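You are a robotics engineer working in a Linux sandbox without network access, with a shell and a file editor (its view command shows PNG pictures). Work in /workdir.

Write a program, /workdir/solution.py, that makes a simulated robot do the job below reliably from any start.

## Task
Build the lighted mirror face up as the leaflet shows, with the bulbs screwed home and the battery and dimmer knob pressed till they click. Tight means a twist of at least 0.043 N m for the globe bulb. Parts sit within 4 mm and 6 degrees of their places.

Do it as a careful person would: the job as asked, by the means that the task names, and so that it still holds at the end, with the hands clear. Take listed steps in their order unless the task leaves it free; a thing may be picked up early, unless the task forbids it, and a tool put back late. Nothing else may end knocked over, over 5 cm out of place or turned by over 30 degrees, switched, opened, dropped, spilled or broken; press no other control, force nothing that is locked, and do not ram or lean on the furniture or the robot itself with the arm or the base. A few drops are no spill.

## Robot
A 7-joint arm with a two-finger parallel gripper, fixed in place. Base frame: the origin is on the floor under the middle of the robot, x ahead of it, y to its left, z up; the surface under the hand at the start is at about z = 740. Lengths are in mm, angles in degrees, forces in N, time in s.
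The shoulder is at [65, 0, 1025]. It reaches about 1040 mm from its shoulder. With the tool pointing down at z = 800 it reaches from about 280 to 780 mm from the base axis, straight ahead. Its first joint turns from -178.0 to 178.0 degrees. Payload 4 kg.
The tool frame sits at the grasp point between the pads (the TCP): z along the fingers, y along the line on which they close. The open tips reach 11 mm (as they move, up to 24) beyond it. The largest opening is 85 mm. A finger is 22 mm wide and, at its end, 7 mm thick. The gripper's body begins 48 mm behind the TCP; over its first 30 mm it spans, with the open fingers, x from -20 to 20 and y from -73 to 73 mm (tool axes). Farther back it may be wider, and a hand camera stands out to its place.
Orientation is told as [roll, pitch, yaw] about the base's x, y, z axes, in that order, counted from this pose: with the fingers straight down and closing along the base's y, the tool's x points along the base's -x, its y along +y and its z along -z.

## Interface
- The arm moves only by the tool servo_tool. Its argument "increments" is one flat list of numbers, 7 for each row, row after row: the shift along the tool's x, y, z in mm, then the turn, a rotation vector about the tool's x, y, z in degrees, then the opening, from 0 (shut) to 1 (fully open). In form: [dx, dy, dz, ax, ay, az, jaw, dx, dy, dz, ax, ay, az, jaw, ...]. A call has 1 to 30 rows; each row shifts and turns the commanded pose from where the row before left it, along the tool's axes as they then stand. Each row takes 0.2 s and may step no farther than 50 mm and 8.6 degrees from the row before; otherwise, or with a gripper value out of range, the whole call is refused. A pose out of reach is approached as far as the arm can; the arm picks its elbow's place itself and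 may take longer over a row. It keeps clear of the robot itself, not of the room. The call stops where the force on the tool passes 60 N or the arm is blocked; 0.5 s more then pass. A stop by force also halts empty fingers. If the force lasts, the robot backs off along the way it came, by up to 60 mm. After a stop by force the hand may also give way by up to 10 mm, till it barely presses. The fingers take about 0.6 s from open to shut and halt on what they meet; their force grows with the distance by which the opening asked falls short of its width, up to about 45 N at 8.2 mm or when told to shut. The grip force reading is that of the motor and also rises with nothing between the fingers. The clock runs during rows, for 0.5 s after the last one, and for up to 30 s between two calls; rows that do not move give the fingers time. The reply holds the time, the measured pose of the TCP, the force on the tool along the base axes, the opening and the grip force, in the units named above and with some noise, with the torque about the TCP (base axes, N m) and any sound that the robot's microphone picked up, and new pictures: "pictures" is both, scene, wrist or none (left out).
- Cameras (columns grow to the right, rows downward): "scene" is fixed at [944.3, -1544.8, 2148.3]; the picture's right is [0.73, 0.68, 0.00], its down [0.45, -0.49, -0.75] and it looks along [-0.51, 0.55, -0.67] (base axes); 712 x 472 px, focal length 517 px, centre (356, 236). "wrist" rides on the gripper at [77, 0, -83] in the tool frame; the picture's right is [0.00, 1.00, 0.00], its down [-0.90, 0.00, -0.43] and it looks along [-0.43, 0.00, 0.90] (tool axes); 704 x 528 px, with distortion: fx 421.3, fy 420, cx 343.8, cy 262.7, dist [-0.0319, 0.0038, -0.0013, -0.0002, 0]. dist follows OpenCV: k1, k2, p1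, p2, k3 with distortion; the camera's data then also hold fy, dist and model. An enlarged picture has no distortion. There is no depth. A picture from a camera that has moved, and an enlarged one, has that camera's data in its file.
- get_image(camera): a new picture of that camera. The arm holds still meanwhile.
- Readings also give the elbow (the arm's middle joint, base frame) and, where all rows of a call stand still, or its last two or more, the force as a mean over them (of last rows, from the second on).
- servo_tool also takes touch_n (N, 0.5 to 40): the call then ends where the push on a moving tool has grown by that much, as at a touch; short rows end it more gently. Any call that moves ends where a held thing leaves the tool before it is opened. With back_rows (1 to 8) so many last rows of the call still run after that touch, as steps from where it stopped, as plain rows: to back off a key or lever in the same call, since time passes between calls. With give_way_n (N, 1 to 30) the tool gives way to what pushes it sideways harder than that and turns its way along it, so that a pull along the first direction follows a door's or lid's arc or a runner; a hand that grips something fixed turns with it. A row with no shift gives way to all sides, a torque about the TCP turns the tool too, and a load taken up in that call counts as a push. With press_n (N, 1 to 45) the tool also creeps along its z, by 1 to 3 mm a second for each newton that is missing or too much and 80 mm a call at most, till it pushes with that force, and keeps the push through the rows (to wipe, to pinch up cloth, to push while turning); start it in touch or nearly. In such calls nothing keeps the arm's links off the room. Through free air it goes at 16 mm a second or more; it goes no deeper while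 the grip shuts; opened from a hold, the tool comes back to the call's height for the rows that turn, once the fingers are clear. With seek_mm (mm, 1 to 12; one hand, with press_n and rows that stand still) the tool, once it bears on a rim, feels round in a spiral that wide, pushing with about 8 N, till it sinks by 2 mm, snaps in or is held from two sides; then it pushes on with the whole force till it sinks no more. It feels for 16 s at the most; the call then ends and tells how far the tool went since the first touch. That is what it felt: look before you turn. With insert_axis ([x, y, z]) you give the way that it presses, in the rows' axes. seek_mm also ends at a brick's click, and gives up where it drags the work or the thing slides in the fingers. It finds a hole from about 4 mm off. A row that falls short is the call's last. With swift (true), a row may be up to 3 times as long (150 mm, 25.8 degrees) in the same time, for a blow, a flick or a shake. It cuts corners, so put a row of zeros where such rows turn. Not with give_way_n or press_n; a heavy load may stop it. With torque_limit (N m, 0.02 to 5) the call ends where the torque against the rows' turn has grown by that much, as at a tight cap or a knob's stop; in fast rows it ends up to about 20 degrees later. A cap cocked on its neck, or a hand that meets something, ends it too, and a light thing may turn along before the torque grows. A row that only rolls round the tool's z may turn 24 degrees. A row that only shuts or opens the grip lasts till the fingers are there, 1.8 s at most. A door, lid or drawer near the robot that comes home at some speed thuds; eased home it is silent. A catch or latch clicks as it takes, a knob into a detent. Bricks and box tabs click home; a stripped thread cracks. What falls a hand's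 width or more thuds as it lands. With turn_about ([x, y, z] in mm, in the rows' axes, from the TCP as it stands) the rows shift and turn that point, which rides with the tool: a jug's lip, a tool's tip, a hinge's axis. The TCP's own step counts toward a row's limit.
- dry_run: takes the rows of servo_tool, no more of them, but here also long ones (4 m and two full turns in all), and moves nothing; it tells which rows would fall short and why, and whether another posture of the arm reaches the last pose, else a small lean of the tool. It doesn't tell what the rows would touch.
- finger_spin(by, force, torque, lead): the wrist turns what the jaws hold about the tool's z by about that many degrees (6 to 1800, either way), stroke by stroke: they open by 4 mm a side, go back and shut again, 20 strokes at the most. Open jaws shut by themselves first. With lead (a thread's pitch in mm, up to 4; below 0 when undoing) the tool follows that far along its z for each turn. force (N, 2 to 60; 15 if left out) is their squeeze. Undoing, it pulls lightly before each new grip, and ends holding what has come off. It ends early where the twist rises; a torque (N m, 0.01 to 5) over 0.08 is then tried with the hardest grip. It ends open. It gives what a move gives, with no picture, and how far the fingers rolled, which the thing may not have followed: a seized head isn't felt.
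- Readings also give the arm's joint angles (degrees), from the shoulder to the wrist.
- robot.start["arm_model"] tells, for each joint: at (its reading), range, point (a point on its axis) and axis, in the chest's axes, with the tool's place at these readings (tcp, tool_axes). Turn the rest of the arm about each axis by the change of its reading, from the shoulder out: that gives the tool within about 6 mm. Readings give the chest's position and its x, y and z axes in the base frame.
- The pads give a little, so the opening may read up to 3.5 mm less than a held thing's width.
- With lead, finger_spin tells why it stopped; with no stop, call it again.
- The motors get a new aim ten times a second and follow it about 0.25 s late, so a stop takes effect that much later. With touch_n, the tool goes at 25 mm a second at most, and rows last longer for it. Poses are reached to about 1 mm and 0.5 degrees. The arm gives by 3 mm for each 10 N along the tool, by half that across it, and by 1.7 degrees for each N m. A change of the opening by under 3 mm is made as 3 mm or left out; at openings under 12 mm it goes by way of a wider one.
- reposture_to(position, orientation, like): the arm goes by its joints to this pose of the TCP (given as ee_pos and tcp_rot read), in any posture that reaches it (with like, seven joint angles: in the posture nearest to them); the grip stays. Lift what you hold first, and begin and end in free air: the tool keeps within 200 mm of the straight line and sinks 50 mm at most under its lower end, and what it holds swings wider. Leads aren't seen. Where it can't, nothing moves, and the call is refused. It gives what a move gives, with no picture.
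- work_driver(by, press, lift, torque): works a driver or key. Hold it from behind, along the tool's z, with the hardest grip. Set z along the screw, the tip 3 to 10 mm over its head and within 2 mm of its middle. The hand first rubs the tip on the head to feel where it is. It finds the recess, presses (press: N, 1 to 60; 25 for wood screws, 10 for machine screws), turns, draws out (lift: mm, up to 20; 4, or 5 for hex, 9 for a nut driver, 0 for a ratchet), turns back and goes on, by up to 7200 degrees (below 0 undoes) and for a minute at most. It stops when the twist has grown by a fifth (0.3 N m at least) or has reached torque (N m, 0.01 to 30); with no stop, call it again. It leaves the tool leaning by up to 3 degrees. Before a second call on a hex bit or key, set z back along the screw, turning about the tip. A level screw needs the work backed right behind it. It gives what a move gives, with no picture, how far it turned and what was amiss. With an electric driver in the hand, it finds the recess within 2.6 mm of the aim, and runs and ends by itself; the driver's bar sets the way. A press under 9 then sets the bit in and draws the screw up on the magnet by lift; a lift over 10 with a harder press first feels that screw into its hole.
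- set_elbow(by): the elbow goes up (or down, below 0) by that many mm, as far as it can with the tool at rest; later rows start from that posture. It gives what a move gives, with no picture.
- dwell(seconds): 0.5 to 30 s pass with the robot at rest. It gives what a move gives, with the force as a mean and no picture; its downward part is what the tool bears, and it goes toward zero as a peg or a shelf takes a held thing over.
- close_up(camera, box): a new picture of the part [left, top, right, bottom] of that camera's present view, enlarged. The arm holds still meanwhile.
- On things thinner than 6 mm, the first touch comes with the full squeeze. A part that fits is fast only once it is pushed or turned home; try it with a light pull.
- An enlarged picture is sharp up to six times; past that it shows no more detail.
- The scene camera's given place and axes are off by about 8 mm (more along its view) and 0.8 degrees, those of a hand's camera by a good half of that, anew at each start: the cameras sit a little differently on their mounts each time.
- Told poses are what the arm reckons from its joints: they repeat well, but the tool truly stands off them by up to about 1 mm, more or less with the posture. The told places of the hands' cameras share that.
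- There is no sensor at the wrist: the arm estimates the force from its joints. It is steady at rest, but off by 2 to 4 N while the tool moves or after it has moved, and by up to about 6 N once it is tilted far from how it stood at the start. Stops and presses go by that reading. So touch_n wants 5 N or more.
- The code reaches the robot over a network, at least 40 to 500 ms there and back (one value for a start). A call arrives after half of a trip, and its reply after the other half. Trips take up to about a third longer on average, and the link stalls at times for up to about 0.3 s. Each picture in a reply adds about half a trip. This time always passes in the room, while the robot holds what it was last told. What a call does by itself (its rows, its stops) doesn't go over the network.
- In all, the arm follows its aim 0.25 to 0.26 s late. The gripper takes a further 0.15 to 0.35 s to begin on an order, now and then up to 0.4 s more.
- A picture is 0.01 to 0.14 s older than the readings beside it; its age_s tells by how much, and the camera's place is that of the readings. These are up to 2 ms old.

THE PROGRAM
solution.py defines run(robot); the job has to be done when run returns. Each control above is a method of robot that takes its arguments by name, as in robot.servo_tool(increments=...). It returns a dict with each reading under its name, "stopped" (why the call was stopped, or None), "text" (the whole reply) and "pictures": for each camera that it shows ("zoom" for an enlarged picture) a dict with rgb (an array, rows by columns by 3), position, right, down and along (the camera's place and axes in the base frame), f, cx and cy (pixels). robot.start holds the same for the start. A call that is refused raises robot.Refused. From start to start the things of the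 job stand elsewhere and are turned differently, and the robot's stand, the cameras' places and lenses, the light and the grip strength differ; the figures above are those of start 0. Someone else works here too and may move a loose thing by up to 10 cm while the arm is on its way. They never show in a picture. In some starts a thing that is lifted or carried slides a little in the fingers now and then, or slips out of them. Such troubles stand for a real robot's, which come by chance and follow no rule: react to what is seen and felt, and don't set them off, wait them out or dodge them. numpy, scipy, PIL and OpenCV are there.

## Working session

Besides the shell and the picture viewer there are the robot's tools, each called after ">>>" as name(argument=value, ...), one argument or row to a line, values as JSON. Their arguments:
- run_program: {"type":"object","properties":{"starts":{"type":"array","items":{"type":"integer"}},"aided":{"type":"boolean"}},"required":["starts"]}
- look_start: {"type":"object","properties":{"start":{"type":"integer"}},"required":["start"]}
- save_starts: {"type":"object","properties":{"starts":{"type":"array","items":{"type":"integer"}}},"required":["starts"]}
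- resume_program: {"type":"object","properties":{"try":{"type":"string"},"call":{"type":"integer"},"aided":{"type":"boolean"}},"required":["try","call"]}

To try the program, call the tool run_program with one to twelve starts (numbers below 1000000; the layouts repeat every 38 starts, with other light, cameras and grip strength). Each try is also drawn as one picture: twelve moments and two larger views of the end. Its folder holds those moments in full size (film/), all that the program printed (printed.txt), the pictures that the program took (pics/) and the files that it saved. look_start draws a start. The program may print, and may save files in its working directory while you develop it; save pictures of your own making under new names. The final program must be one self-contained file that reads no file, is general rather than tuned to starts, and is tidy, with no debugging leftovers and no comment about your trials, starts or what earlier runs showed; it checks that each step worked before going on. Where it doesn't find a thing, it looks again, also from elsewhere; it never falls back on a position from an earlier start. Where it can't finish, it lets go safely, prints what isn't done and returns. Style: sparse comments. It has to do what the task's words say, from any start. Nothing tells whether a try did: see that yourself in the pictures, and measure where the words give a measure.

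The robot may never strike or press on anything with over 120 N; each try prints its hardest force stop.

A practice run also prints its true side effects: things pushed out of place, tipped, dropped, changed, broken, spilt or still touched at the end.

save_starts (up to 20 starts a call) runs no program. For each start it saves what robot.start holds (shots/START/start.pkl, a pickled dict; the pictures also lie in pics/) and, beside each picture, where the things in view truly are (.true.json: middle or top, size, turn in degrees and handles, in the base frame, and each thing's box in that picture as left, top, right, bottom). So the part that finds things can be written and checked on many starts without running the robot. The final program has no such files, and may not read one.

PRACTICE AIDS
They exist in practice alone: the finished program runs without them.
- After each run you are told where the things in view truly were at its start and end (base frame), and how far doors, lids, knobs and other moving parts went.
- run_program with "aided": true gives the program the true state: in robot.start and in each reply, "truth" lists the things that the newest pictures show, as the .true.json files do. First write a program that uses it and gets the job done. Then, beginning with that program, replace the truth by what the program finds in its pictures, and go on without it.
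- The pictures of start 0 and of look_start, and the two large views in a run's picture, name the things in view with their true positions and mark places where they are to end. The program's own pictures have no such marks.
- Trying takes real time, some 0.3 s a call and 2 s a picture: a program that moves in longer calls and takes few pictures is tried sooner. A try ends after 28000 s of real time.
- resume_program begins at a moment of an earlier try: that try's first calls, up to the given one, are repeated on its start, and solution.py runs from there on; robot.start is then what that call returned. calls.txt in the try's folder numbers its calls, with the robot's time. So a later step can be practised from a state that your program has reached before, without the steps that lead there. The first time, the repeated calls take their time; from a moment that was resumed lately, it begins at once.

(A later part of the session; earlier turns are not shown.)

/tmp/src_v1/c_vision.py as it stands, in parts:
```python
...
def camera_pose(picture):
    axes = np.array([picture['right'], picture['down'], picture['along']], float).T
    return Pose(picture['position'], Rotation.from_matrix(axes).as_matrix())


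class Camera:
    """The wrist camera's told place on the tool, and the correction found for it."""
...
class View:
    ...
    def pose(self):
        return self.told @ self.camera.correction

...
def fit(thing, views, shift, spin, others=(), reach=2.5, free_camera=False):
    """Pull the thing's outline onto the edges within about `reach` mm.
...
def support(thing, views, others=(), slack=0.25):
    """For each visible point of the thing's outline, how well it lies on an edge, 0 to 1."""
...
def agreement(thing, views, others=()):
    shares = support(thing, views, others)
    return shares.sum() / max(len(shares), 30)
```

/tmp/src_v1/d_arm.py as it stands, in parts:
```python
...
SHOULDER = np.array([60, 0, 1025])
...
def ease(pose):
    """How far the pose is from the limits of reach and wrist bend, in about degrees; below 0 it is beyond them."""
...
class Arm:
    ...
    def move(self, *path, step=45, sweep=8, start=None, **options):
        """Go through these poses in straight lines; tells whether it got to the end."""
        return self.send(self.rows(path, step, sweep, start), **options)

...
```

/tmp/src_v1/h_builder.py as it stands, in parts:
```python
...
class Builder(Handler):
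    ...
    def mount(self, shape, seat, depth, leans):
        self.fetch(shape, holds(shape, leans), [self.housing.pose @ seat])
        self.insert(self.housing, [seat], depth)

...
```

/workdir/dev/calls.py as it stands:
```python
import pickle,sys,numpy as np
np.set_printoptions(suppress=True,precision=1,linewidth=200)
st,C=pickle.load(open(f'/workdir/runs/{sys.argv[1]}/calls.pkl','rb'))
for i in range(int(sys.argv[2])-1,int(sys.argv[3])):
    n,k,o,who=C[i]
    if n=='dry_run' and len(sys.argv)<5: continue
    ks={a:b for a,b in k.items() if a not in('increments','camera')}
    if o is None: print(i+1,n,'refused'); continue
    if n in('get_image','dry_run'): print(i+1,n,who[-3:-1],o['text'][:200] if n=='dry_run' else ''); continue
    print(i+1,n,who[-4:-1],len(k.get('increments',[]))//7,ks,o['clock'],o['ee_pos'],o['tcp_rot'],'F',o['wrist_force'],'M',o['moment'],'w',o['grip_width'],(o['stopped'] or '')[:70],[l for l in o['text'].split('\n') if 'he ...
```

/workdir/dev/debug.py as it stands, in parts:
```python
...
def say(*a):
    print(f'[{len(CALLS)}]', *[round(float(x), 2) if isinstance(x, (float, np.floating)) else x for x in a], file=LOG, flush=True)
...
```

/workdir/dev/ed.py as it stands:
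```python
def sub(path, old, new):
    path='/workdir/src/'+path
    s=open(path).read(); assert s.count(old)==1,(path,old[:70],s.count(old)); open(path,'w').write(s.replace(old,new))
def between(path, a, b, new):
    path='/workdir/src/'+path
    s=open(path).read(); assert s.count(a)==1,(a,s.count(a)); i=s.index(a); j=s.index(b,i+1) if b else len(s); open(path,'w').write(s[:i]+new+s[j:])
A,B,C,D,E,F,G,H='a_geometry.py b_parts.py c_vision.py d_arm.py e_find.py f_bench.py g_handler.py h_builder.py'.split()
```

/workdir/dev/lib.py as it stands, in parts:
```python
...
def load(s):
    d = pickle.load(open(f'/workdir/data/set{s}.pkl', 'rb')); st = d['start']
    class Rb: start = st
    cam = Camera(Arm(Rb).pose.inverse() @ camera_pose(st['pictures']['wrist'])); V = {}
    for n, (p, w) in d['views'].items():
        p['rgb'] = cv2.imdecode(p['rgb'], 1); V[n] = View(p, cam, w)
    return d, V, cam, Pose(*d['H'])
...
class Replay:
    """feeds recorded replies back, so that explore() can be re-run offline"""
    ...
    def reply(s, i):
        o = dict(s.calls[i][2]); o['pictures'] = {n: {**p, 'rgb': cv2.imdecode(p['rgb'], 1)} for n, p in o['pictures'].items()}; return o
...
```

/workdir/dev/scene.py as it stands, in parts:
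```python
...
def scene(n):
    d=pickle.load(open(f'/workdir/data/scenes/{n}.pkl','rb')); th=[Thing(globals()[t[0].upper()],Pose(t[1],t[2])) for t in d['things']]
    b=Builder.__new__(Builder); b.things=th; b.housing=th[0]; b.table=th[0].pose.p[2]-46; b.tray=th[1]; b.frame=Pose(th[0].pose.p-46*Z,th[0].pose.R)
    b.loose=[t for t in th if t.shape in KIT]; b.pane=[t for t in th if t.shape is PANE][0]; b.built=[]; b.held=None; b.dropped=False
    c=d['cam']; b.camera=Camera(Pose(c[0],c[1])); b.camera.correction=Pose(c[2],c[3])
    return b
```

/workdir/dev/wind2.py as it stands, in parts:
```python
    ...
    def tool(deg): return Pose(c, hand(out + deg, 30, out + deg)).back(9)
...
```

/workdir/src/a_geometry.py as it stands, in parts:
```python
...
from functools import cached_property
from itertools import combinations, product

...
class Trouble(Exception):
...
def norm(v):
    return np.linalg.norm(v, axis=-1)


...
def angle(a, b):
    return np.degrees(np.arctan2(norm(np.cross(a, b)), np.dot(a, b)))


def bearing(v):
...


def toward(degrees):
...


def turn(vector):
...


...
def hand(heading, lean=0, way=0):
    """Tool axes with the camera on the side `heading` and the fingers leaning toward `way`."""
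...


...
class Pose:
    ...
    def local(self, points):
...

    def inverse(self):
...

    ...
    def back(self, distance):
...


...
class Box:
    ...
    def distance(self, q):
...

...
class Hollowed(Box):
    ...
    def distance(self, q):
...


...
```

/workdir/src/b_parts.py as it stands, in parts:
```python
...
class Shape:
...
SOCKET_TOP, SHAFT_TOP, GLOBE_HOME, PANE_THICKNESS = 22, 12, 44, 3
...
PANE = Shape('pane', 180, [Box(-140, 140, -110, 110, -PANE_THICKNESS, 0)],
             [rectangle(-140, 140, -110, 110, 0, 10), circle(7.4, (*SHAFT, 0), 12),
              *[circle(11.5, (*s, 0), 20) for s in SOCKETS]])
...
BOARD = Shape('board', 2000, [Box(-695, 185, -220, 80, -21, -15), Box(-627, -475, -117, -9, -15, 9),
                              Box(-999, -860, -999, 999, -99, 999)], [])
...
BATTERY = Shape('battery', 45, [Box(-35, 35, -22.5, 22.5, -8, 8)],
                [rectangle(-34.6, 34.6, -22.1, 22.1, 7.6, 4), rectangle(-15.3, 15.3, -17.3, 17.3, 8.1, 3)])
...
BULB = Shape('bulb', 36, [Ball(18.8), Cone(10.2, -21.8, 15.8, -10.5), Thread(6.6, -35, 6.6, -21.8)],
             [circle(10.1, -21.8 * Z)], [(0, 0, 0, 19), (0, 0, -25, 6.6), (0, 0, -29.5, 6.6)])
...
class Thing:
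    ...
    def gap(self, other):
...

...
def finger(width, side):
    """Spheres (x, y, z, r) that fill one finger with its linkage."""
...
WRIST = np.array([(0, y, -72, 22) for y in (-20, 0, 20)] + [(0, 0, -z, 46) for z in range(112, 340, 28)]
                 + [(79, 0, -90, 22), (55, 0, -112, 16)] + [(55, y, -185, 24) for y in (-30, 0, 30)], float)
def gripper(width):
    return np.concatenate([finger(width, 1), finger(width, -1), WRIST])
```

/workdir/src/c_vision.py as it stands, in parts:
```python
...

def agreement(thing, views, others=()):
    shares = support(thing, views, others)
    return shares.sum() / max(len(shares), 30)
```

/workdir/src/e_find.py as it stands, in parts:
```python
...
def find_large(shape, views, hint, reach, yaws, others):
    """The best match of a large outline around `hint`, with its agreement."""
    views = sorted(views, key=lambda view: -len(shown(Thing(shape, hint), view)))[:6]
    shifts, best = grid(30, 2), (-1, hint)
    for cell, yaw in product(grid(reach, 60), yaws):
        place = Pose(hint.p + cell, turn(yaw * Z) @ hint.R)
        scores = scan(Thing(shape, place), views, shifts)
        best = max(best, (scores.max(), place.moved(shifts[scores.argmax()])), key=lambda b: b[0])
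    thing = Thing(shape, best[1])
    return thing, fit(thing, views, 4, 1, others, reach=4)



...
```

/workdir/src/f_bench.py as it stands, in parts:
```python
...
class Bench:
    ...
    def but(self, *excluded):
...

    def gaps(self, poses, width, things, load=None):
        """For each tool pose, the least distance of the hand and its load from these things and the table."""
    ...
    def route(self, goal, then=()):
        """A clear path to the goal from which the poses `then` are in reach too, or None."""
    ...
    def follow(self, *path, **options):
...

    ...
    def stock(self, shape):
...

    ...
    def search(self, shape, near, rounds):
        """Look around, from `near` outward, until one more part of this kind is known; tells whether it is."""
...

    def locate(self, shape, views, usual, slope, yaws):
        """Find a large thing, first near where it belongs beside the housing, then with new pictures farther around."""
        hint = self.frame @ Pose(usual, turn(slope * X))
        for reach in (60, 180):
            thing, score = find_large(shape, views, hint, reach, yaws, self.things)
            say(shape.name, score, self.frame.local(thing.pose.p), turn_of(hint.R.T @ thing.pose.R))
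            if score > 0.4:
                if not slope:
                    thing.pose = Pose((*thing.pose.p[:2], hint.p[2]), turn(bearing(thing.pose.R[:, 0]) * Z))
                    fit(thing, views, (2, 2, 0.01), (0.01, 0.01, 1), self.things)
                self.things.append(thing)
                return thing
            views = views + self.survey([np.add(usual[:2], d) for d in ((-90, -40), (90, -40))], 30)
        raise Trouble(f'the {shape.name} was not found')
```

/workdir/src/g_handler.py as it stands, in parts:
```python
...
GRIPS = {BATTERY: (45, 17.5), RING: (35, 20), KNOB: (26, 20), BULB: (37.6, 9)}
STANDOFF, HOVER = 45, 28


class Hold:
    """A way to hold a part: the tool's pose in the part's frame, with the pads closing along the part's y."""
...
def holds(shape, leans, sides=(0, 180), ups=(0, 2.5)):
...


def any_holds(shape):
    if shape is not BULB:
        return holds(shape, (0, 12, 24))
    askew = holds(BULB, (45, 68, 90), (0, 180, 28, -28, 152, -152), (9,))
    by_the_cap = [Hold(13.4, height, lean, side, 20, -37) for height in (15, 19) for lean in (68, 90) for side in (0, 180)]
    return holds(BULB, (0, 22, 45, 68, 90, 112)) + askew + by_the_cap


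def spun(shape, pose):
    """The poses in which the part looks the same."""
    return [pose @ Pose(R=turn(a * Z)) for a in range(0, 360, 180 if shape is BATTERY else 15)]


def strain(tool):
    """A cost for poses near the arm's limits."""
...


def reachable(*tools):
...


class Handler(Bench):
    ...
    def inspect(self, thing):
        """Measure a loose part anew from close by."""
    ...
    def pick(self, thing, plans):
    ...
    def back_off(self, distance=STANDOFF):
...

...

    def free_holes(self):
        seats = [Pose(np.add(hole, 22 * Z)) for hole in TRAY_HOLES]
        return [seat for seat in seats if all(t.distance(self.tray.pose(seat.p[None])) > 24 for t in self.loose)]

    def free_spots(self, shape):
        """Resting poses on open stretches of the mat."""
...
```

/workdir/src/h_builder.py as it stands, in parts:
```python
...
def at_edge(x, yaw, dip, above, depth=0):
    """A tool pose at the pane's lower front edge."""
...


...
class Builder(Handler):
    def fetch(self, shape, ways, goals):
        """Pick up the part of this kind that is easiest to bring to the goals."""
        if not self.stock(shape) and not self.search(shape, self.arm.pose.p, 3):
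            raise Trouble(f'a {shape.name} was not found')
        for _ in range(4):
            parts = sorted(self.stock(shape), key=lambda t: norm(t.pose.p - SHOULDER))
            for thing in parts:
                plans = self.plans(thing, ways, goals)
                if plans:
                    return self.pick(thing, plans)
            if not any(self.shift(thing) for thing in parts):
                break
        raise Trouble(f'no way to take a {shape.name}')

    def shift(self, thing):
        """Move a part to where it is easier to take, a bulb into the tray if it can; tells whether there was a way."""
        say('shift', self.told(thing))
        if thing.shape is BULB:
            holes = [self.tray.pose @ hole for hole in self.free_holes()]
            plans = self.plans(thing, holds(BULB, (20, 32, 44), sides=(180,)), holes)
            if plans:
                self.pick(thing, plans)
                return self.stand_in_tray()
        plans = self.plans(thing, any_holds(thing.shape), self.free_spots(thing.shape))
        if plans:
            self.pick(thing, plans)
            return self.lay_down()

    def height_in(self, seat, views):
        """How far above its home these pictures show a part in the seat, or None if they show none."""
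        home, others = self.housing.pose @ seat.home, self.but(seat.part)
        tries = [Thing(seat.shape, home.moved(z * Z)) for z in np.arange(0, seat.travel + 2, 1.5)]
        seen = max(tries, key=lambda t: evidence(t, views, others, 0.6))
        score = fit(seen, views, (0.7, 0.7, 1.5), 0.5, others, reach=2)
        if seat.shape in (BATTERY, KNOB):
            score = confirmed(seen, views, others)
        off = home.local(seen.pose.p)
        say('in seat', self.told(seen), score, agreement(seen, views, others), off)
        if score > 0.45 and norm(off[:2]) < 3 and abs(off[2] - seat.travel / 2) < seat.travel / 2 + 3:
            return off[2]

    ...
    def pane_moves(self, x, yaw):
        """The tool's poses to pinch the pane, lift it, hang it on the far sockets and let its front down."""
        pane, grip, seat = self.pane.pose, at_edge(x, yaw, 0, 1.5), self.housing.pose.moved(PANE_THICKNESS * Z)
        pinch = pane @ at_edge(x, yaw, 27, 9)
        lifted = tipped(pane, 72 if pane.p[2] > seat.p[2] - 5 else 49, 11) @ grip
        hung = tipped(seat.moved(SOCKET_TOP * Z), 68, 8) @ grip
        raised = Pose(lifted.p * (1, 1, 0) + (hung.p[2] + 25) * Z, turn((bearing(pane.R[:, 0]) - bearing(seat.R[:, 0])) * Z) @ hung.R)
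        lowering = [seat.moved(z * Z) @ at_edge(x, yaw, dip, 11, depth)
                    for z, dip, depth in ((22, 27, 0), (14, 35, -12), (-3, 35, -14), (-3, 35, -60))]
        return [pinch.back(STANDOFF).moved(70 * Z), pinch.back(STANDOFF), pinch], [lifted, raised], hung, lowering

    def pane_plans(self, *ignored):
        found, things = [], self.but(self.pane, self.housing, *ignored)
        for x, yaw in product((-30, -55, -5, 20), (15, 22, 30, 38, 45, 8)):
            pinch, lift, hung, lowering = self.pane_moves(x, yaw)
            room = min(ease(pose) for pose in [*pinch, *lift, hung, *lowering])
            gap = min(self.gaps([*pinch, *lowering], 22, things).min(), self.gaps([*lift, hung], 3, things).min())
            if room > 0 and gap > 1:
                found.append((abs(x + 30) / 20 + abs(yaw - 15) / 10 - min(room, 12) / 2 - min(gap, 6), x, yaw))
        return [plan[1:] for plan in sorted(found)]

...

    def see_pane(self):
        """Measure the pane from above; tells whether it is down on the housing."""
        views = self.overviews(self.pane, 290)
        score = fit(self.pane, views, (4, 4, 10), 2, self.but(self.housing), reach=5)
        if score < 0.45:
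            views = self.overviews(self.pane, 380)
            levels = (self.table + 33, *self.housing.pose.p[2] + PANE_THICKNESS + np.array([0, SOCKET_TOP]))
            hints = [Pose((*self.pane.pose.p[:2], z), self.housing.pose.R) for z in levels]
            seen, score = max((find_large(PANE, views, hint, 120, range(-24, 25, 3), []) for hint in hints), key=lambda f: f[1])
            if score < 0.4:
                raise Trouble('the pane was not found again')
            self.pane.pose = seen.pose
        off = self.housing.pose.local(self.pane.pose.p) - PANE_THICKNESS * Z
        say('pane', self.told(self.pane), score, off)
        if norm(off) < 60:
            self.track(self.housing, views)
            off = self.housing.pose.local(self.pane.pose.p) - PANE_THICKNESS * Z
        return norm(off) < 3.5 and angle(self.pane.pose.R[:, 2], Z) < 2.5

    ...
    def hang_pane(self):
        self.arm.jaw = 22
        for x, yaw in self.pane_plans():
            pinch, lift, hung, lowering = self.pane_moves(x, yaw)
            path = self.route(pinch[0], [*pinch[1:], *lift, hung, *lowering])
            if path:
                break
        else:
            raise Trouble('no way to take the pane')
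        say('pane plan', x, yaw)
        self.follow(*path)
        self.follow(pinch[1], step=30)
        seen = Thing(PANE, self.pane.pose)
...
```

View /tmp/a.png

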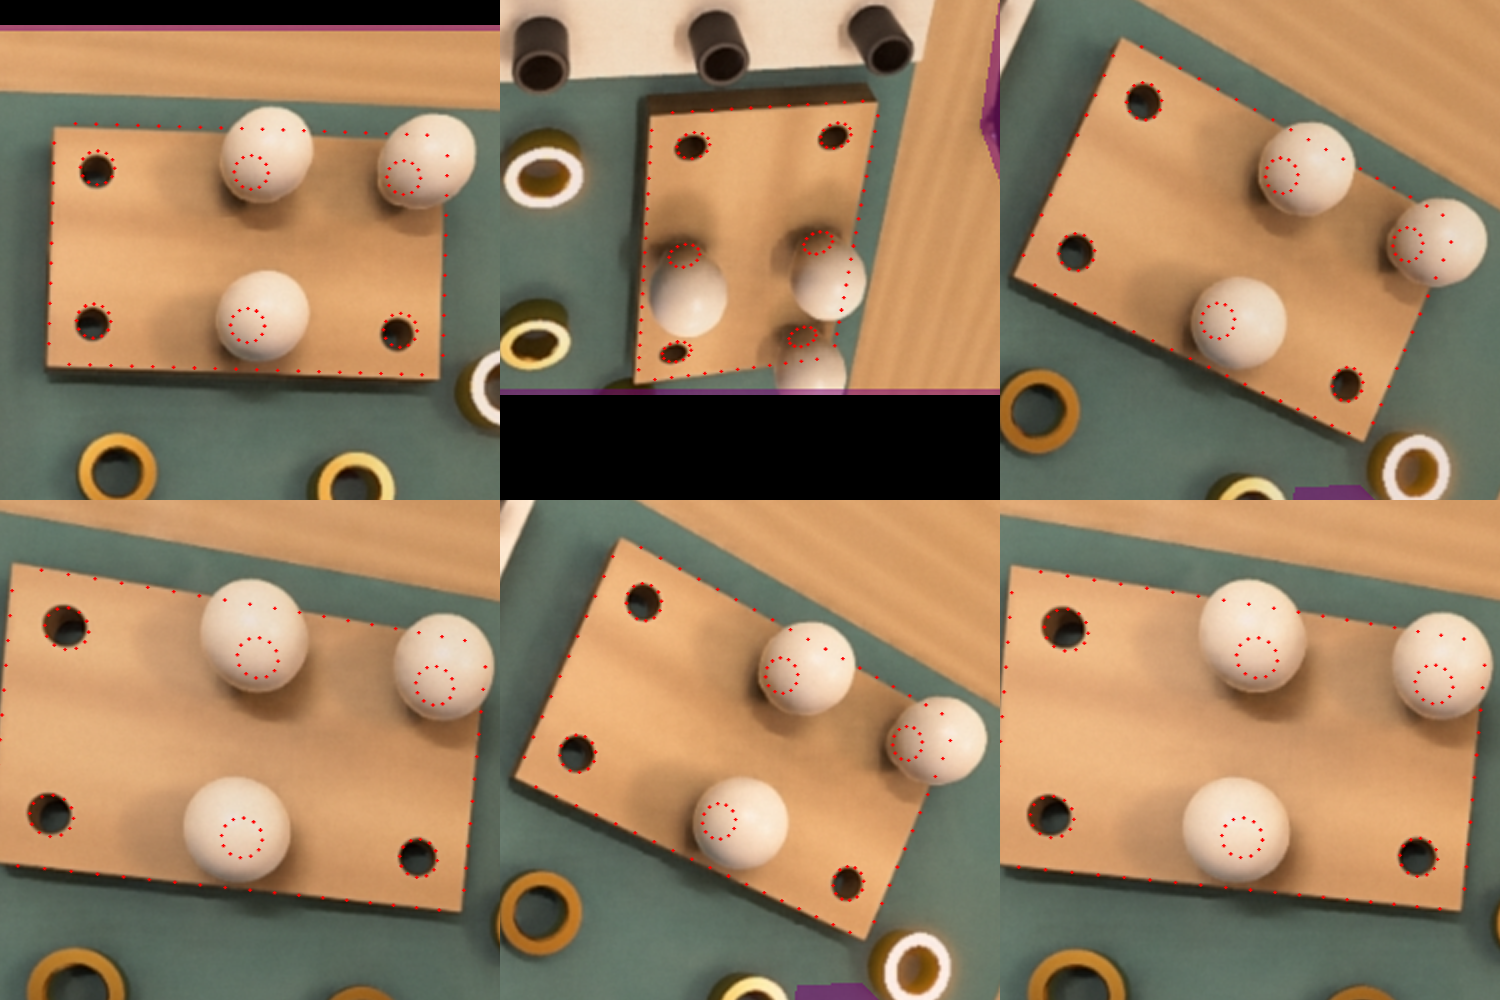

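```bash
cd /workdir; cat > /tmp/t20.py <<'EOF'
exec(open('/workdir/dev/scene.py').read())
for run in ('027_start39','027_start38','029_start66','027_start49','028_start56'):
    r=Replay(run); print(run); o=[]
    for i,c in enumerate(r.calls[:37]):
        if c[0]=='get_image':
            p=c[2]['pictures']['wrist']; s=r.calls[i-1][2]
            if not o: print([k for k in c[2]],[k for k in p]); 
            cam=Camera(Arm(r).pose.inverse() @ camera_pose(r.start['pictures']['wrist'])); tool=camera_pose(p)@cam.mount.inverse()
            o.append((p.get('age_s'),round(float(norm(tool.p-s['ee_pos'])),2),round(c[2].get('clock',0)-s['clock'],2)))
    print(o)
EOF
python /tmp/t20.py
```

```text
027_start39
['stopped', 'text', 'taken', 'truth', 'pictures'] ['position', 'right', 'down', 'along', 'f', 'cx', 'cy', 'fy', 'dist', 'model', 'age_s', 'rgb']
[(0.016, 0.3, -4.3), (0.043, 0.34, -9.5), (0.04, 0.96, -12.2), (0.024, 0.28, -15.0), (0.037, 0.51, -17.7), (0.029, 1.17, -23.6), (0.042, 0.44, -25.8), (0.022, 0.85, -28.1), (0.025, 1.18, -30.2), (0.041, 0.4, -32.3), (0.018, 0.59, -34.9), (0.024, 0.82, -37.0)]
027_start38
['stopped', 'text', 'taken', 'truth', 'pictures'] ['position', 'right', 'down', 'along', 'f', 'cx', 'cy', 'fy', 'dist', 'model', 'age_s', 'rgb']
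[(0.023, 0.35, -4.9), (0.014, 0.32, -8.8), (0.04, 0.94, -11.6), (0.027, 0.61, -14.7), (0.024, 0.83, -17.5), (0.015, 0.78, -23.6), (0.023, 0.41, -26.9), (0.027, 0.7, -29.2), (0.044, 0.47, -31.5), (0.027, 0.45, -34.2), (0.023, 0.66, -37.0), (0.017, 0.43, -39.3)]
029_start66
['stopped', 'text', 'taken', 'truth', 'pictures'] ['position', 'right', 'down', 'along', 'f', 'cx', 'cy', 'fy', 'dist', 'model', 'age_s', 'rgb']
[(0.024, 0.65, -4.1), (0.028, 0.45, -8.5), (0.034, 1.0, -12.2), (0.047, 0.73, -15.5), (0.029, 0.71, -18.9), (0.024, 0.74, -25.6), (0.033, 0.87, -29.0), (0.028, 0.4, -31.7), (0.05, 0.7, -34.5), (0.051, 0.71, -37.3), (0.027, 1.39, -40.5), (0.053, 0.71, -44.0)]
027_start49
['stopped', 'text', 'taken', 'truth', 'pictures'] ['position', 'right', 'down', 'along', 'f', 'cx', 'cy', 'fy', 'dist', 'model', 'age_s', 'rgb']
[(0.04, 0.87, -4.5), (0.028, 0.49, -8.7), (0.014, 1.5, -11.8), (0.041, 0.72, -15.0), (0.027, 1.5, -18.1), (0.016, 1.0, -24.4), (0.039, 0.41, -27.5), (0.04, 0.87, -30.1), (0.024, 0.9, -32.7), (0.041, 0.45, -35.2), (0.044, 1.0, -38.3), (0.015, 0.84, -40.9)]
028_start56
['stopped', 'text', 'taken', 'truth', 'pictures'] ['position', 'right', 'down', 'along', 'f', 'cx', 'cy', 'fy', 'dist', 'model', 'age_s', 'rgb']
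[(0.017, 0.75, -4.2), (0.045, 0.41, -7.9), (0.017, 0.39, -10.5), (0.033, 0.27, -13.1), (0.038, 0.83, -15.7), (0.028, 0.39, -21.6), (0.036, 0.37, -23.8), (0.04, 0.61, -25.8), (0.042, 0.76, -27.8), (0.023, 0.1, -29.8), (0.048, 0.82, -32.2), (0.019, 0.74, -34.2)]
```

```bash
cd /workdir; cat > /tmp/e.py <<'EOF'
exec(open('/workdir/dev/ed.py').read())
sub(E,"""    return thing, fit(thing, views, 4, 1, others, reach=4)

""","""    fit(thing, views, 4, 1, others, reach=4)
    return thing, agreement(thing, views, others, 0.8)
""")
sub(C,"""def agreement(thing, views, others=()):
    shares = support(thing, views, others)""","""def agreement(thing, views, others=(), slack=0.25):
    shares = support(thing, views, others, slack)""")
sub(H,"pinch = pane @ at_edge(x, yaw, 27, 9)","pinch = pane @ at_edge(x, yaw, 27 + max(yaw - 15, 0) / 5, 9)")
EOF
python /tmp/e.py
cat > /tmp/t21.py <<'EOF'
exec(open('/workdir/dev/scene.py').read())
for n in range(38):
    b=scene(n); b.tray.pose=Pose((*b.tray.pose.p[:2],b.table+21),turn(bearing(b.tray.pose.R[:,0])*Z)); b.things[2].pose=b.tray.pose
    b.pane.pose=Pose((*b.pane.pose.p[:2],b.table+33),turn(bearing(b.pane.pose.R[:,0])*Z))
    fixed=[t for t in b.things if t not in b.loose and t not in (b.pane,b.housing)]; res=[]
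    for x,yaw in product((-75,-60,-45,-30,-15,5),(6,10,15,20,25,30,36)):
        pinch,lift,hung,low=b.pane_moves(x,yaw)
        room=min(ease(p) for p in [*pinch,*lift,hung,*low]); gap=min(b.gaps([*pinch,*low],22,fixed).min(),b.gaps([*lift,hung],3,fixed).min())
        if room>0 and gap>0.5:
            bl=[t for t in b.loose if t.shape is not BATTERY and min(t.distance(np.concatenate([p(gripper(22)[:,:3]) for p in [*pinch,*lift]]))-np.tile(gripper(22)[:,3],5))<5]
            res.append((abs(x+30)/20+abs(yaw-15)/8-min(room,14)/2,x,yaw,round(room),round(gap,1),len(bl)))
    print(n,b.housing.pose.p[:2].round(),len(res),[tuple(map(float,r[1:])) for r in sorted(res)[:3]])
EOF
python /tmp/t21.py; python dev/calls.py 026_start36 75 75 j | cut -c1-400; python - <<'EOF'
import pickle
st,C=pickle.load(open('/workdir/runs/026_start36/calls.pkl','rb'))
for i in range(70,77): print(i+1,C[i][0],C[i][3][-3:],C[i][2]['text'][:300] if C[i][0]=='dry_run' else '')
EOF
```

```text
0 [329. 540.] 33 [(-30.0, 15.0, 30.0, 2.1, 0.0), (-30.0, 10.0, 28.0, 2.7, 0.0), (-30.0, 20.0, 25.0, 2.2, 0.0)]
1 [329. 470.] 34 [(-30.0, 15.0, 22.0, 2.1, 0.0), (-30.0, 20.0, 25.0, 2.2, 0.0), (-45.0, 15.0, 28.0, 2.1, 0.0)]
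2 [364. 507.] 37 [(-30.0, 15.0, 28.0, 2.1, 0.0), (-30.0, 10.0, 20.0, 2.8, 0.0), (-30.0, 20.0, 28.0, 2.2, 0.0)]
3 [365. 435.] 23 [(-30.0, 20.0, 15.0, 2.2, 0.0), (-30.0, 25.0, 24.0, 2.2, 0.0), (-45.0, 20.0, 22.0, 2.2, 0.0)]
4 [435. 506.] 37 [(-30.0, 15.0, 23.0, 2.1, 0.0), (-30.0, 10.0, 18.0, 2.7, 0.0), (-30.0, 20.0, 27.0, 2.2, 0.0)]
5 [360. 595.] 27 [(-30.0, 15.0, 33.0, 2.1, 0.0), (-30.0, 10.0, 31.0, 2.8, 0.0), (-30.0, 20.0, 20.0, 2.2, 0.0)]
6 [401. 542.] 38 [(-30.0, 15.0, 28.0, 2.1, 0.0), (-30.0, 10.0, 25.0, 2.7, 0.0), (-30.0, 20.0, 30.0, 2.2, 0.0)]
7 [382. 476.] 32 [(-30.0, 15.0, 14.0, 2.1, 0.0), (-30.0, 20.0, 27.0, 2.2, 0.0), (-45.0, 15.0, 20.0, 2.1, 0.0)]
8 [330. 541.] 33 [(-30.0, 15.0, 30.0, 2.1, 0.0), (-30.0, 10.0, 28.0, 2.7, 0.0), (-30.0, 20.0, 25.0, 2.2, 0.0)]
9 [365. 507.] 37 [(-30.0, 15.0, 28.0, 2.1, 0.0), (-30.0, 10.0, 20.0, 2.7, 0.0), (-30.0, 20.0, 28.0, 2.2, 0.0)]
10 [400. 542.] 38 [(-30.0, 15.0, 28.0, 2.1, 0.0), (-30.0, 10.0, 25.0, 2.8, 0.0), (-30.0, 20.0, 30.0, 2.2, 0.0)]
11 [400. 542.] 38 [(-30.0, 15.0, 28.0, 2.2, 0.0), (-30.0, 10.0, 24.0, 3.0, 0.0), (-30.0, 20.0, 30.0, 2.2, 0.0)]
12 [365. 435.] 24 [(-30.0, 20.0, 16.0, 2.2, 0.0), (-30.0, 25.0, 24.0, 2.2, 0.0), (-45.0, 20.0, 22.0, 2.2, 0.0)]
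13 [505. 506.] 38 [(-30.0, 15.0, 22.0, 2.1, 0.0), (-30.0, 10.0, 17.0, 2.7, 0.0), (-30.0, 20.0, 26.0, 2.2, 0.0)]
14 [365. 515.] 38 [(-30.0, 15.0, 28.0, 2.1, 0.0), (-30.0, 10.0, 24.0, 2.7, 0.0), (-30.0, 20.0, 28.0, 2.2, 0.0)]
15 [258. 541.] 27 [(-30.0, 15.0, 25.0, 2.1, 0.0), (-30.0, 10.0, 29.0, 2.8, 0.0), (-30.0, 20.0, 16.0, 2.2, 0.0)]
16 [328. 613.] 21 [(-30.0, 15.0, 18.0, 2.1, 0.0), (-30.0, 10.0, 31.0, 2.7, 0.0), (-15.0, 15.0, 25.0, 2.1, 0.0)]
17 [353. 427.] 23 [(-30.0, 20.0, 15.0, 2.2, 0.0), (-30.0, 25.0, 23.0, 2.2, 0.0), (-45.0, 20.0, 22.0, 2.2, 0.0)]
18 [471. 471.] 32 [(-30.0, 15.0, 14.0, 2.1, 0.0), (-30.0, 20.0, 22.0, 2.2, 0.0), (-45.0, 15.0, 18.0, 2.1, 0.0)]
19 [436. 436.] 22 [(-30.0, 25.0, 24.0, 2.2, 0.0), (-45.0, 20.0, 15.0, 2.2, 0.0), (-30.0, 30.0, 25.0, 1.9, 0.0)]
20 [330. 400.] 20 [(-30.0, 25.0, 18.0, 2.2, 0.0), (-30.0, 30.0, 18.0, 1.9, 0.0), (-45.0, 25.0, 21.0, 2.2, 0.0)]
21 [329. 612.] 21 [(-30.0, 15.0, 18.0, 2.1, 0.0), (-30.0, 10.0, 31.0, 2.8, 0.0), (-15.0, 15.0, 25.0, 2.1, 0.0)]
22 [366. 365.] 11 [(-45.0, 30.0, 16.0, 1.9, 0.0), (-30.0, 36.0, 18.0, 1.4, 0.0), (-60.0, 30.0, 20.0, 1.9, 0.0)]
23 [470. 471.] 32 [(-30.0, 15.0, 15.0, 2.1, 0.0), (-30.0, 20.0, 22.0, 2.2, 0.0), (-45.0, 15.0, 19.0, 2.1, 0.0)]
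24 [387. 629.] 21 [(-30.0, 15.0, 20.0, 2.1, 0.0), (-30.0, 10.0, 33.0, 2.7, 0.0), (-15.0, 15.0, 26.0, 2.1, 0.0)]
25 [459. 493.] 37 [(-30.0, 15.0, 21.0, 2.1, 0.0), (-30.0, 10.0, 14.0, 2.7, 0.0), (-30.0, 20.0, 26.0, 2.2, 0.0)]
26 [400. 613.] 27 [(-30.0, 15.0, 33.0, 2.1, 0.0), (-30.0, 10.0, 32.0, 2.8, 0.0), (-30.0, 20.0, 19.0, 2.2, 0.0)]
27 [420. 522.] 38 [(-30.0, 15.0, 26.0, 2.1, 0.0), (-30.0, 10.0, 21.0, 2.7, 0.0), (-30.0, 20.0, 29.0, 2.2, 0.0)]
28 [260. 542.] 27 [(-30.0, 15.0, 25.0, 2.1, 0.0), (-30.0, 10.0, 29.0, 2.7, 0.0), (-30.0, 20.0, 16.0, 2.2, 0.0)]
29 [436. 435.] 22 [(-30.0, 25.0, 24.0, 2.2, 0.0), (-45.0, 20.0, 15.0, 2.2, 0.0), (-30.0, 30.0, 25.0, 1.9, 0.0)]
30 [329. 541.] 33 [(-30.0, 15.0, 30.0, 2.1, 0.0), (-30.0, 10.0, 28.0, 2.8, 0.0), (-30.0, 20.0, 26.0, 2.2, 0.0)]
31 [295. 435.] 29 [(-30.0, 20.0, 23.0, 2.2, 0.0), (-45.0, 15.0, 20.0, 2.1, 0.0), (-30.0, 15.0, 12.0, 2.1, 0.0)]
32 [259. 471.] 35 [(-30.0, 15.0, 24.0, 2.2, 0.0), (-30.0, 10.0, 21.0, 3.0, 0.0), (-30.0, 20.0, 20.0, 2.2, 0.0)]
33 [400. 471.] 32 [(-30.0, 15.0, 14.0, 2.1, 0.0), (-30.0, 20.0, 26.0, 2.2, 0.0), (-45.0, 15.0, 20.0, 2.1, 0.0)]
34 [471. 471.] 32 [(-30.0, 15.0, 15.0, 2.1, 0.0), (-30.0, 20.0, 22.0, 2.2, 0.0), (-45.0, 15.0, 19.0, 2.1, 0.0)]
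35 [283. 448.] 34 [(-30.0, 15.0, 25.0, 2.1, 0.0), (-30.0, 20.0, 21.0, 2.2, 0.0), (-45.0, 15.0, 25.0, 2.1, 0.0)]
36 [398. 543.] 37 [(-30.0, 15.0, 29.0, 2.1, 0.0), (-30.0, 10.0, 26.0, 2.7, 0.0), (-30.0, 20.0, 30.0, 2.2, 0.0)]
37 [364. 435.] 23 [(-30.0, 20.0, 14.0, 2.2, 0.0), (-30.0, 25.0, 24.0, 2.2, 0.0), (-45.0, 20.0, 21.0, 2.2, 0.0)]
75 servo_tool ['persist', 'recover', 'move'] 3 {} 126.0 [116.7, 673.9, 986.9] [9.1, 23.6, -73.2] F [0.4, 2.1, -0.7] M [-0.24, 0.08, -0.01] w 22.4  [] [88.9, 35.7, 6.9, 72.9, -6.0, 46.5, 23.9]
71 get_image ['overviews', 'look', 'snap'] 
72 dry_run ['look', 'route', 'reaches'] every row is in reach
73 servo_tool ['follow', 'move', 'send'] 
74 get_image ['overviews', 'look', 'snap'] 
75 servo_tool ['recover', 'move', 'send'] 
76 dry_run ['pick', 'route', 'reaches'] every row is in reach
77 servo_tool ['follow', 'move', 'send'] 
```

```bash
cd /workdir; cat > /tmp/e.py <<'EOF'
exec(open('/workdir/dev/ed.py').read())
between(G,"def any_holds(shape):","def spun(","""def any_holds(shape):
    return holds(shape, (0, 22, 45, 68, 90, 112) if shape is BULB else (0, 12, 24, 36))


def awkward_holds():
    \"\"\"Holds on a bulb's globe that are askew to its axis, and holds on its cap.\"\"\"
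    askew = [Hold(GRIPS[BULB][0], height, lean, side, height / 3)
             for lean, side, height in product((20, 35, 50, 68, 90), range(0, 360, 14), (11, 17))
             if 0.1 < abs(toward(lean)[1] * toward(side)[1]) < 0.48]
    return askew + [Hold(13.4, height, lean, side, 20, -37) for height, lean, side in product((15, 19), (68, 90), (0, 180))]


""")
sub(G,"""    def free_holes(self):""","""    def drags(self, bulb):
        \"\"\"Ways to slide a bulb into the open with the fingertips set on its globe: (cost, tool pose, shift).\"\"\"
        others, out, found = self.but(bulb), bearing(bulb.pose.p - SHOULDER), []
        least = [min(bulb.gap(thing), 2) - 1.5 for thing in others]
        for heading in range(0, 360, 15):
            tools = [Pose(bulb.pose.p, hand(heading, lean, out)).back(CUP_HEIGHT) for lean in (0, 8, 16, 24)]
            for tool, way in product([t for t in tools if reachable(t, t.back(STANDOFF))][:1], (90, -90)):
                for shift in np.outer(range(0, 140, 10), toward(heading + way)):
                    moved, poses = Thing(BULB, bulb.pose.moved(shift)), [tool.moved(shift), tool.moved(shift).back(30)]
                    if any(moved.gap(t) < gap for t, gap in zip(others, least)) or not reachable(*poses) \\
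                            or self.gaps(poses, CUP, others).min() < 2.5:
                        break
                    room = min(thing.distance(moved.pose.p + 25 * Z) for thing in others if thing.shape is not BOARD)
                    found += [(norm(shift) / 8 + strain(tool) - min(room, 60), tool, shift)] * bool(shift.any())
        return sorted(found, key=lambda drag: drag[0])

    def drag(self, bulb):
        for _, tool, shift in self.drags(bulb)[:6]:
            path = self.route(tool.back(STANDOFF), [tool, tool.moved(shift)])
            if path:
                say('drag', shift @ self.frame.R, angle(tool.R[:, 2], -Z))
                self.arm.jaw = CUP
                self.follow(*path)
                self.follow(tool.back(8), step=15)
                self.arm.move(tool.back(-3), step=2, touch_n=5)
                pressing = self.arm.pose.back(-2)
                say('cupped', tool.local(self.arm.pose.p), self.arm.reply['stopped'], self.arm.reply['wrist_force'])
                self.arm.move(pressing, pressing.moved(shift), step=4, touch_n=18)
                say('dragged', tool.moved(shift).local(self.arm.pose.p), self.arm.reply['stopped'], self.arm.reply['wrist_force'])
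                bulb.pose = bulb.pose.moved((self.arm.pose.p - tool.p) * (1, 1, 0))
                self.arm.move(self.arm.pose.back(6), step=2)
                self.back_off()
                self.inspect(bulb)
                return bulb

    def free_holes(self):""")
sub(G,"STANDOFF, HOVER = 45, 28\n","STANDOFF, HOVER = 45, 28\nCUP, CUP_HEIGHT = 22, 39.4\n")
between(H,"    def fetch(self","    def height_in(",'''    def fetch(self, shape, ways, goals):
        """Pick up the part of this kind that is easiest to bring to the goals."""
        if not self.stock(shape) and not self.search(shape, self.arm.pose.p, 3):
            raise Trouble(f'a {shape.name} was not found')
        for _ in range(6):
            parts = sorted(self.stock(shape), key=lambda t: norm(t.pose.p - SHOULDER))
            for thing in parts:
                plans = self.plans(thing, ways, goals)
                if plans:
                    return self.pick(thing, plans)
            if not any(self.shift(thing) for thing in parts if thing in self.loose):
                break
        raise Trouble(f'no way to take a {shape.name}')

    def shift(self, thing):
        """Move a part to where it is easier to take, a bulb into the tray if it can; tells whether there was a way."""
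        say('shift', self.told(thing))
        self.inspect(thing)
        spots = self.free_spots(thing.shape)
        options = [(any_holds(thing.shape), spots, self.lay_down)]
        if thing.shape is BULB:
            holes = [self.tray.pose @ hole for hole in self.free_holes()]
            options = [(holds(BULB, (20, 32, 44), sides=(180,)), holes, self.stand_in_tray), *options,
                       (awkward_holds(), spots, self.lay_down)]
        for ways, goals, put in options:
            plans = self.plans(thing, ways, goals)
            if plans:
                self.pick(thing, plans)
                return put()
        return thing.shape is BULB and self.drag(thing)

''')
between(H,"    def pane_plans(self","    def see_pane(",'''    def pane_plans(self):
        """Places and yaws for the grip on the pane, the best first, each with the loose parts that are in its way."""
        found, fixed = [], self.but(self.pane, self.housing, *self.loose)
        for x, yaw in product((-60, -45, -30, -15, 5), (10, 15, 20, 25, 30, 36)):
            pinch, lift, hung, lowering = self.pane_moves(x, yaw)
            poses = [*pinch, *lift, hung, *lowering]
            room = min(map(ease, poses))
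            if room > 0 and min(self.gaps([*pinch, *lowering], 22, fixed).min(), self.gaps([*lift, hung], 3, fixed).min()) > -0.5:
                blockers = [t for t in self.loose if min(Thing(HAND, pose).gap(t) for pose in poses) < 4]
                found.append((abs(x + 30) / 20 + abs(yaw - 15) / 8 - min(room, 14) / 2 + len(blockers), x, yaw, blockers))
        return [plan[1:] for plan in sorted(found, key=lambda plan: plan[0])]

    def shut_in(self, thing):
        """Whether the seated pane would keep the hand from this part."""
        seated = Thing(PANE, self.housing.pose.moved(PANE_THICKNESS * Z))
        things = [seated, *self.but(self.pane, *self.loose)]
        return thing.gap(seated) < 3 or thing.gap(seated) < 45 and not self.plans(
            thing, any_holds(thing.shape), self.free_spots(thing.shape), things)

    def clear_way(self):
        for _ in range(8):
            blockers = [thing for *_, things in self.pane_plans()[:1] for thing in things]
            if not any(self.shift(t) for t in [*filter(self.shut_in, self.loose), *blockers] if t in self.loose):
                break

''')
sub(H,"""        for x, yaw in self.pane_plans():
            pinch, lift, hung, lowering = self.pane_moves(x, yaw)
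            path = self.route(""","""        for x, yaw, blockers in self.pane_plans():
            pinch, lift, hung, lowering = self.pane_moves(x, yaw)
            path = not blockers and self.route(""")
sub(B,"""    return np.concatenate([finger(width, 1), finger(width, -1), WRIST])
""","""    return np.concatenate([finger(width, 1), finger(width, -1), WRIST])


HAND = Shape('hand', 340, [], [], gripper(22))
""")
sub(H,"""        off = self.housing.pose.local(self.pane.pose.p) - PANE_THICKNESS * Z
        say('pane', self""","""        if abs(self.pane.pose.p[2] - self.table - 33) < 2.5 and angle(self.pane.pose.R[:, 2], Z) < 2:
            self.level(self.pane, self.table + 33, views)
        off = self.housing.pose.local(self.pane.pose.p) - PANE_THICKNESS * Z
        say('pane', self""")
sub(F,"""                    thing.pose = Pose((*thing.pose.p[:2], hint.p[2]), turn(bearing(thing.pose.R[:, 0]) * Z))
                    fit(thing, views, (2, 2, 0.01), (0.01, 0.01, 1), self.things)
""","""                    self.level(thing, hint.p[2], views)
""")
sub(F,"""    def locate(self,""","""    def level(self, thing, z, views):
        \"\"\"Fit a flat thing that is known to lie level at this height.\"\"\"
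        thing.pose = Pose((*thing.pose.p[:2], z), turn(bearing(thing.pose.R[:, 0]) * Z))
        fit(thing, views, (2, 2, 0.01), (0.01, 0.01, 1), self.things)

    def locate(self,""")
EOF
python /tmp/e.py; sed -i 's/^    c=d\[.cam.\]; b.camera/    b.tray.pose=Pose((*b.tray.pose.p[:2],b.table+21),turn(bearing(b.tray.pose.R[:,0])*Z)); b.things[2].pose=b.tray.pose; b.pane.pose=Pose((*b.pane.pose.p[:2],b.table+33),turn(bearing(b.pane.pose.R[:,0])*Z))\n&/' dev/scene.py
cat > /tmp/t22.py <<'EOF'
exec(open('/workdir/dev/scene.py').read())
for n,at in ((33,(213,176,18)),(33,(146,46,24)),(2,(147,-64,25)),(20,(153,137,19)),(24,(299,212,16)),(24,(157,-54,24))):
    b=scene(n); t=min(b.stock(BULB),key=lambda t:norm(b.frame.local(t.pose.p)-at)); t0=time.time()
    P=b.plans(t,awkward_holds(),b.free_spots(BULB)); t1=time.time(); D=b.drags(t)
    print(n,at,b.shut_in(t),len(P),[(round(p[0],1),p[1].width,round(angle(p[2].R[:,2],-Z)),round(angle(p[1].tool.R[:,1],Z)),round(norm(p[1].tool.p)),p[3]) for p in P[:2]],round(t1-t0,1),'drags',len(D),round(time.time()-t1,1))
    for c,tool,s in D[:3]:
        m=Thing(BULB,t.pose.moved(s)); print('    ',round(c,1),(s@b.frame.R).round(),round(angle(tool.R[:,2],-Z)),len(b.plans(m,any_holds(BULB),b.free_spots(BULB),b.but(t))))
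t0=time.time(); print([(x,y,len(k)) for x,y,k in b.pane_plans()[:4]],time.time()-t0,len(awkward_holds()))
EOF
python /tmp/t22.py
```

```text
33 (213, 176, 18) False 0 [] 0.4 drags 67 0.3
     -54.7 [ 35. -20.   0.] 8 16
     -54.7 [ 39. -10.   0.] 8 14
     -54.7 [40.  0.  0.] 8 12
33 (146, 46, 24) True 0 [] 1.8 drags 44 0.6
     -34.2 [-0. 90.  0.] 0 61
     -34.2 [-0. 90.  0.] 0 61
     -27.5 [-0. 80.  0.] 0 46
2 (147, -64, 25) True 0 [] 2.7 drags 63 0.8
     -48.3 [40.  0.  0.] 0 76
     -48.2 [30.  0.  0.] 0 60
     -43.5 [50.  0.  0.] 0 84
20 (153, 137, 19) True 0 [] 2.7 drags 10 0.6
     -37.5 [-7. -7.  0.] 0 0
     -37.4 [ 7. -7. -0.] 0 0
     -35.8 [-9. -5.  0.] 0 0
24 (299, 212, 16) False 40 [(np.float64(-4.8), 37.6, 41, 68, 17, 52.6), (np.float64(-4.6), 37.6, 41, 62, 17, 52.6)] 2.3 drags 0 0.0
24 (157, -54, 24) True 11 [(np.float64(-3.0), 37.6, 23, 118, 17, 45.6), (np.float64(-2.7), 37.6, 15, 66, 17, 45.6)] 3.5 drags 141 0.9
     -50.0 [ 22. -77.  -0.] 0 46
     -50.0 [ 22. -77.  -0.] 0 46
     -48.8 [ 24. -87.  -0.] 0 46
[(-30, 15, 0), (-30, 10, 0), (-15, 15, 0), (-45, 15, 0)] 0.12761211395263672 124
```

```bash
cd /workdir; cat > /tmp/e.py <<'EOF'
exec(open('/workdir/dev/ed.py').read())
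between(G,"        for heading in range(0, 360, 15):\n            tools = [Pose(bulb","    def drag(self","""        for heading, lean, side in product(range(0, 360, 8), (0, 10, 20), (90, -90)):
            tool = Pose(bulb.pose.p, hand(heading, lean, out)).back(CUP_HEIGHT)
            for shift in np.outer(range(0, 140, 10), toward(heading + side)):
                moved, poses = Thing(BULB, bulb.pose.moved(shift)), [tool.moved(shift), tool.moved(shift).back(STANDOFF)]
                if not reachable(*poses) or any(moved.gap(t) < gap for t, gap in zip(others, least)) \\
                        or self.gaps(poses, CUP, others).min() < 2.5:
                    break
                if shift.any():
                    room = min(thing.distance(moved.pose.p + 25 * Z) for thing in others if thing.shape is not BOARD)
                    found.append((norm(shift) / 8 + lean / 4 + strain(tool) - min(room, 60), tool, shift))
        return sorted(found, key=lambda drag: drag[0])

""")
EOF
python /tmp/e.py; python /tmp/t22.py | cut -c1-150; python - <<'EOF'
exec(open('/workdir/dev/scene.py').read())
b=scene(20); L=b.things[3]; print(b.frame.local(L.pose((212,0,0))),b.frame.local(L.pose((-212,0,0))),b.frame.local(L.pose((212,305,0))))
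t=min(b.stock(BULB),key=lambda t:norm(b.frame.local(t.pose.p)-(153,137,19))); print([(x.shape.name,round(t.gap(x),1)) for x in b.but(t) if t.gap(x)<120])
EOF
```

```text
33 (213, 176, 18) False 0 [] 0.4 drags 475 1.9
     -52.1 [ 32. -24.   0.] 10 16
     -52.1 [ 35. -19.   0.] 10 16
     -52.1 [ 37. -14.   0.] 10 16
33 (146, 46, 24) True 0 [] 2.2 drags 90 1.4
     -34.2 [-2. 90.  0.] 0 61
     -31.3 [-2. 90.  0.] 10 61
     -28.4 [-2. 90.  0.] 20 61
2 (147, -64, 25) True 0 [] 3.1 drags 351 2.1
     -51.2 [40. -3.  0.] 0 76
     -48.3 [40. -3.  0.] 10 76
     -48.2 [30.  2.  0.] 0 60
20 (153, 137, 19) True 0 [] 3.1 drags 117 1.5
     -37.4 [ 7. -7. -0.] 0 0
     -37.3 [-7. -7.  0.] 0 0
     -36.5 [ 8. -6. -0.] 0 0
24 (299, 212, 16) False 40 [(np.float64(-4.8), 37.6, 41, 68, 17, 52.6), (np.float64(-4.6), 37.6, 41, 62, 17, 52.6)] 2.5 drags 0 0.0
24 (157, -54, 24) True 11 [(np.float64(-3.0), 37.6, 23, 118, 17, 45.6), (np.float64(-2.7), 37.6, 15, 66, 17, 45.6)] 3.7 drags 739 3.2
     -50.0 [ 19. -78.  -0.] 0 48
     -49.0 [ 13. -79.  -0.] 0 56
     -48.8 [ 15. -89.  -0.] 0 56
[(-30, 15, 0), (-30, 10, 0), (-15, 15, 0), (-45, 15, 0)] 0.14194059371948242 124
[245.52 151.43   5.11] [-178.46  152.3     1.84] [243.81 305.62 268.25]
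[('housing', np.float64(31.6)), ('tray', np.float64(29.4)), ('board', np.float64(6.6)), ('leaflet', np.float64(1.0)), ('bulb', np.float64(108.6)), ('bulb', np.float64(82.4))]
```

```bash
cd /workdir; cat > /tmp/e.py <<'EOF'
exec(open('/workdir/dev/ed.py').read())
between(G,"    def drags(self","    def free_holes(",'''    def drags(self, bulb):
        """Ways to slide a bulb to where it can be taken, the fingertips set on its globe: (tool pose, shift), the best first."""
        others, out, found, useless = self.but(bulb), bearing(bulb.pose.p - SHOULDER), [], []
        least = [min(bulb.gap(thing), 2) - 1.5 for thing in others]
        for heading, lean, side in product(range(0, 360, 8), (0, 10, 20), (90, -90)):
            tool = Pose(bulb.pose.p, hand(heading, lean, out)).back(CUP_HEIGHT)
            for shift in np.outer(range(0, 160, 10), toward(heading + side)):
                moved, poses = Thing(BULB, bulb.pose.moved(shift)), [tool.moved(shift), tool.moved(shift).back(STANDOFF)]
                blocked = any(moved.gap(thing) < gap for thing, gap in zip(others, least))
                if blocked or not reachable(*poses) or self.gaps(poses, CUP, others).min() < 2.5:
                    break
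                room = min(thing.distance(moved.pose.p + 25 * Z) for thing in others if thing.shape is not BOARD)
                found.append((norm(shift) / 8 + lean / 4 + strain(tool) - min(room, 60), tool, shift))
        for _, tool, shift in sorted(found, key=lambda drag: drag[0]):
            if all(norm(shift - other) > 12 for other in useless):
                if self.plans(Thing(BULB, bulb.pose.moved(shift)), any_holds(BULB), self.free_spots(BULB), others):
                    yield tool, shift
                else:
                    useless.append(shift)

    def drag(self, bulb):
        for tool, shift in islice(self.drags(bulb), 6):
            path = self.route(tool.back(STANDOFF), [tool, tool.moved(shift)])
            if path:
                say('drag', shift @ self.frame.R, angle(tool.R[:, 2], -Z))
                self.arm.jaw = CUP
                self.follow(*path)
                self.follow(tool.back(8), step=15)
                self.arm.move(tool.back(-3), step=2, touch_n=5)
                pressing = self.arm.pose.back(-2)
                say('cupped', tool.local(self.arm.pose.p), self.arm.reply['stopped'], self.arm.reply['wrist_force'])
                self.arm.move(pressing, pressing.moved(shift), step=4, touch_n=18)
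                say('dragged', tool.moved(shift).local(self.arm.pose.p), self.arm.reply['stopped'], self.arm.reply['wrist_force'])
                bulb.pose = bulb.pose.moved((self.arm.pose.p - tool.p) * (1, 1, 0))
                self.arm.move(self.arm.pose.back(6), step=2)
                self.back_off()
                self.inspect(bulb)
                return bulb

''')
sub(A,"import combinations, product","import combinations, islice, product")
EOF
python /tmp/e.py; cat > /tmp/t22.py <<'EOF'
exec(open('/workdir/dev/scene.py').read())
for n,at in ((33,(213,176,18)),(33,(146,46,24)),(2,(147,-64,25)),(20,(153,137,19))):
    b=scene(n); t=min(b.stock(BULB),key=lambda t:norm(b.frame.local(t.pose.p)-at)); t0=time.time()
    print(n,at,[((s@b.frame.R).round(),round(angle(tool.R[:,2],-Z))) for tool,s in islice(b.drags(t),2)],time.time()-t0)
EOF
python /tmp/t22.py
```

```text
33 (213, 176, 18) [(array([ 32., -24.,   0.]), 10), (array([ 35., -19.,   0.]), 10)] 2.891265869140625
33 (146, 46, 24) [(array([-2., 90.,  0.]), 0), (array([-2., 90.,  0.]), 10)] 2.842827558517456
2 (147, -64, 25) [(array([40., -3.,  0.]), 0), (array([40., -3.,  0.]), 10)] 4.76809549331665
20 (153, 137, 19) [] 10.120633602142334
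```

```bash
cd /workdir; cat > /tmp/e.py <<'EOF'
exec(open('/workdir/dev/ed.py').read())
sub(G,"""        for heading, lean, side in product(range(0, 360, 8), (0, 10, 20), (90, -90)):""","""        for heading, lean, side in product(bearing(self.tray.pose.R[:, 0]) + np.arange(0, 360, 5), (0, 10, 20), (90, -90)):""")
EOF
python /tmp/e.py; python /tmp/t22.py
```

```text
33 (213, 176, 18) [(array([ 31., -26.,   0.]), 10), (array([ 33., -23.,   0.]), 10)] 3.8817436695098877
33 (146, 46, 24) [(array([-0., 90.,  0.]), 0), (array([-0., 90.,  0.]), 0)] 3.3247203826904297
2 (147, -64, 25) [(array([40., -3.,  0.]), 0), (array([40., -3.,  0.]), 10)] 5.94417929649353
20 (153, 137, 19) [] 13.174430847167969
```

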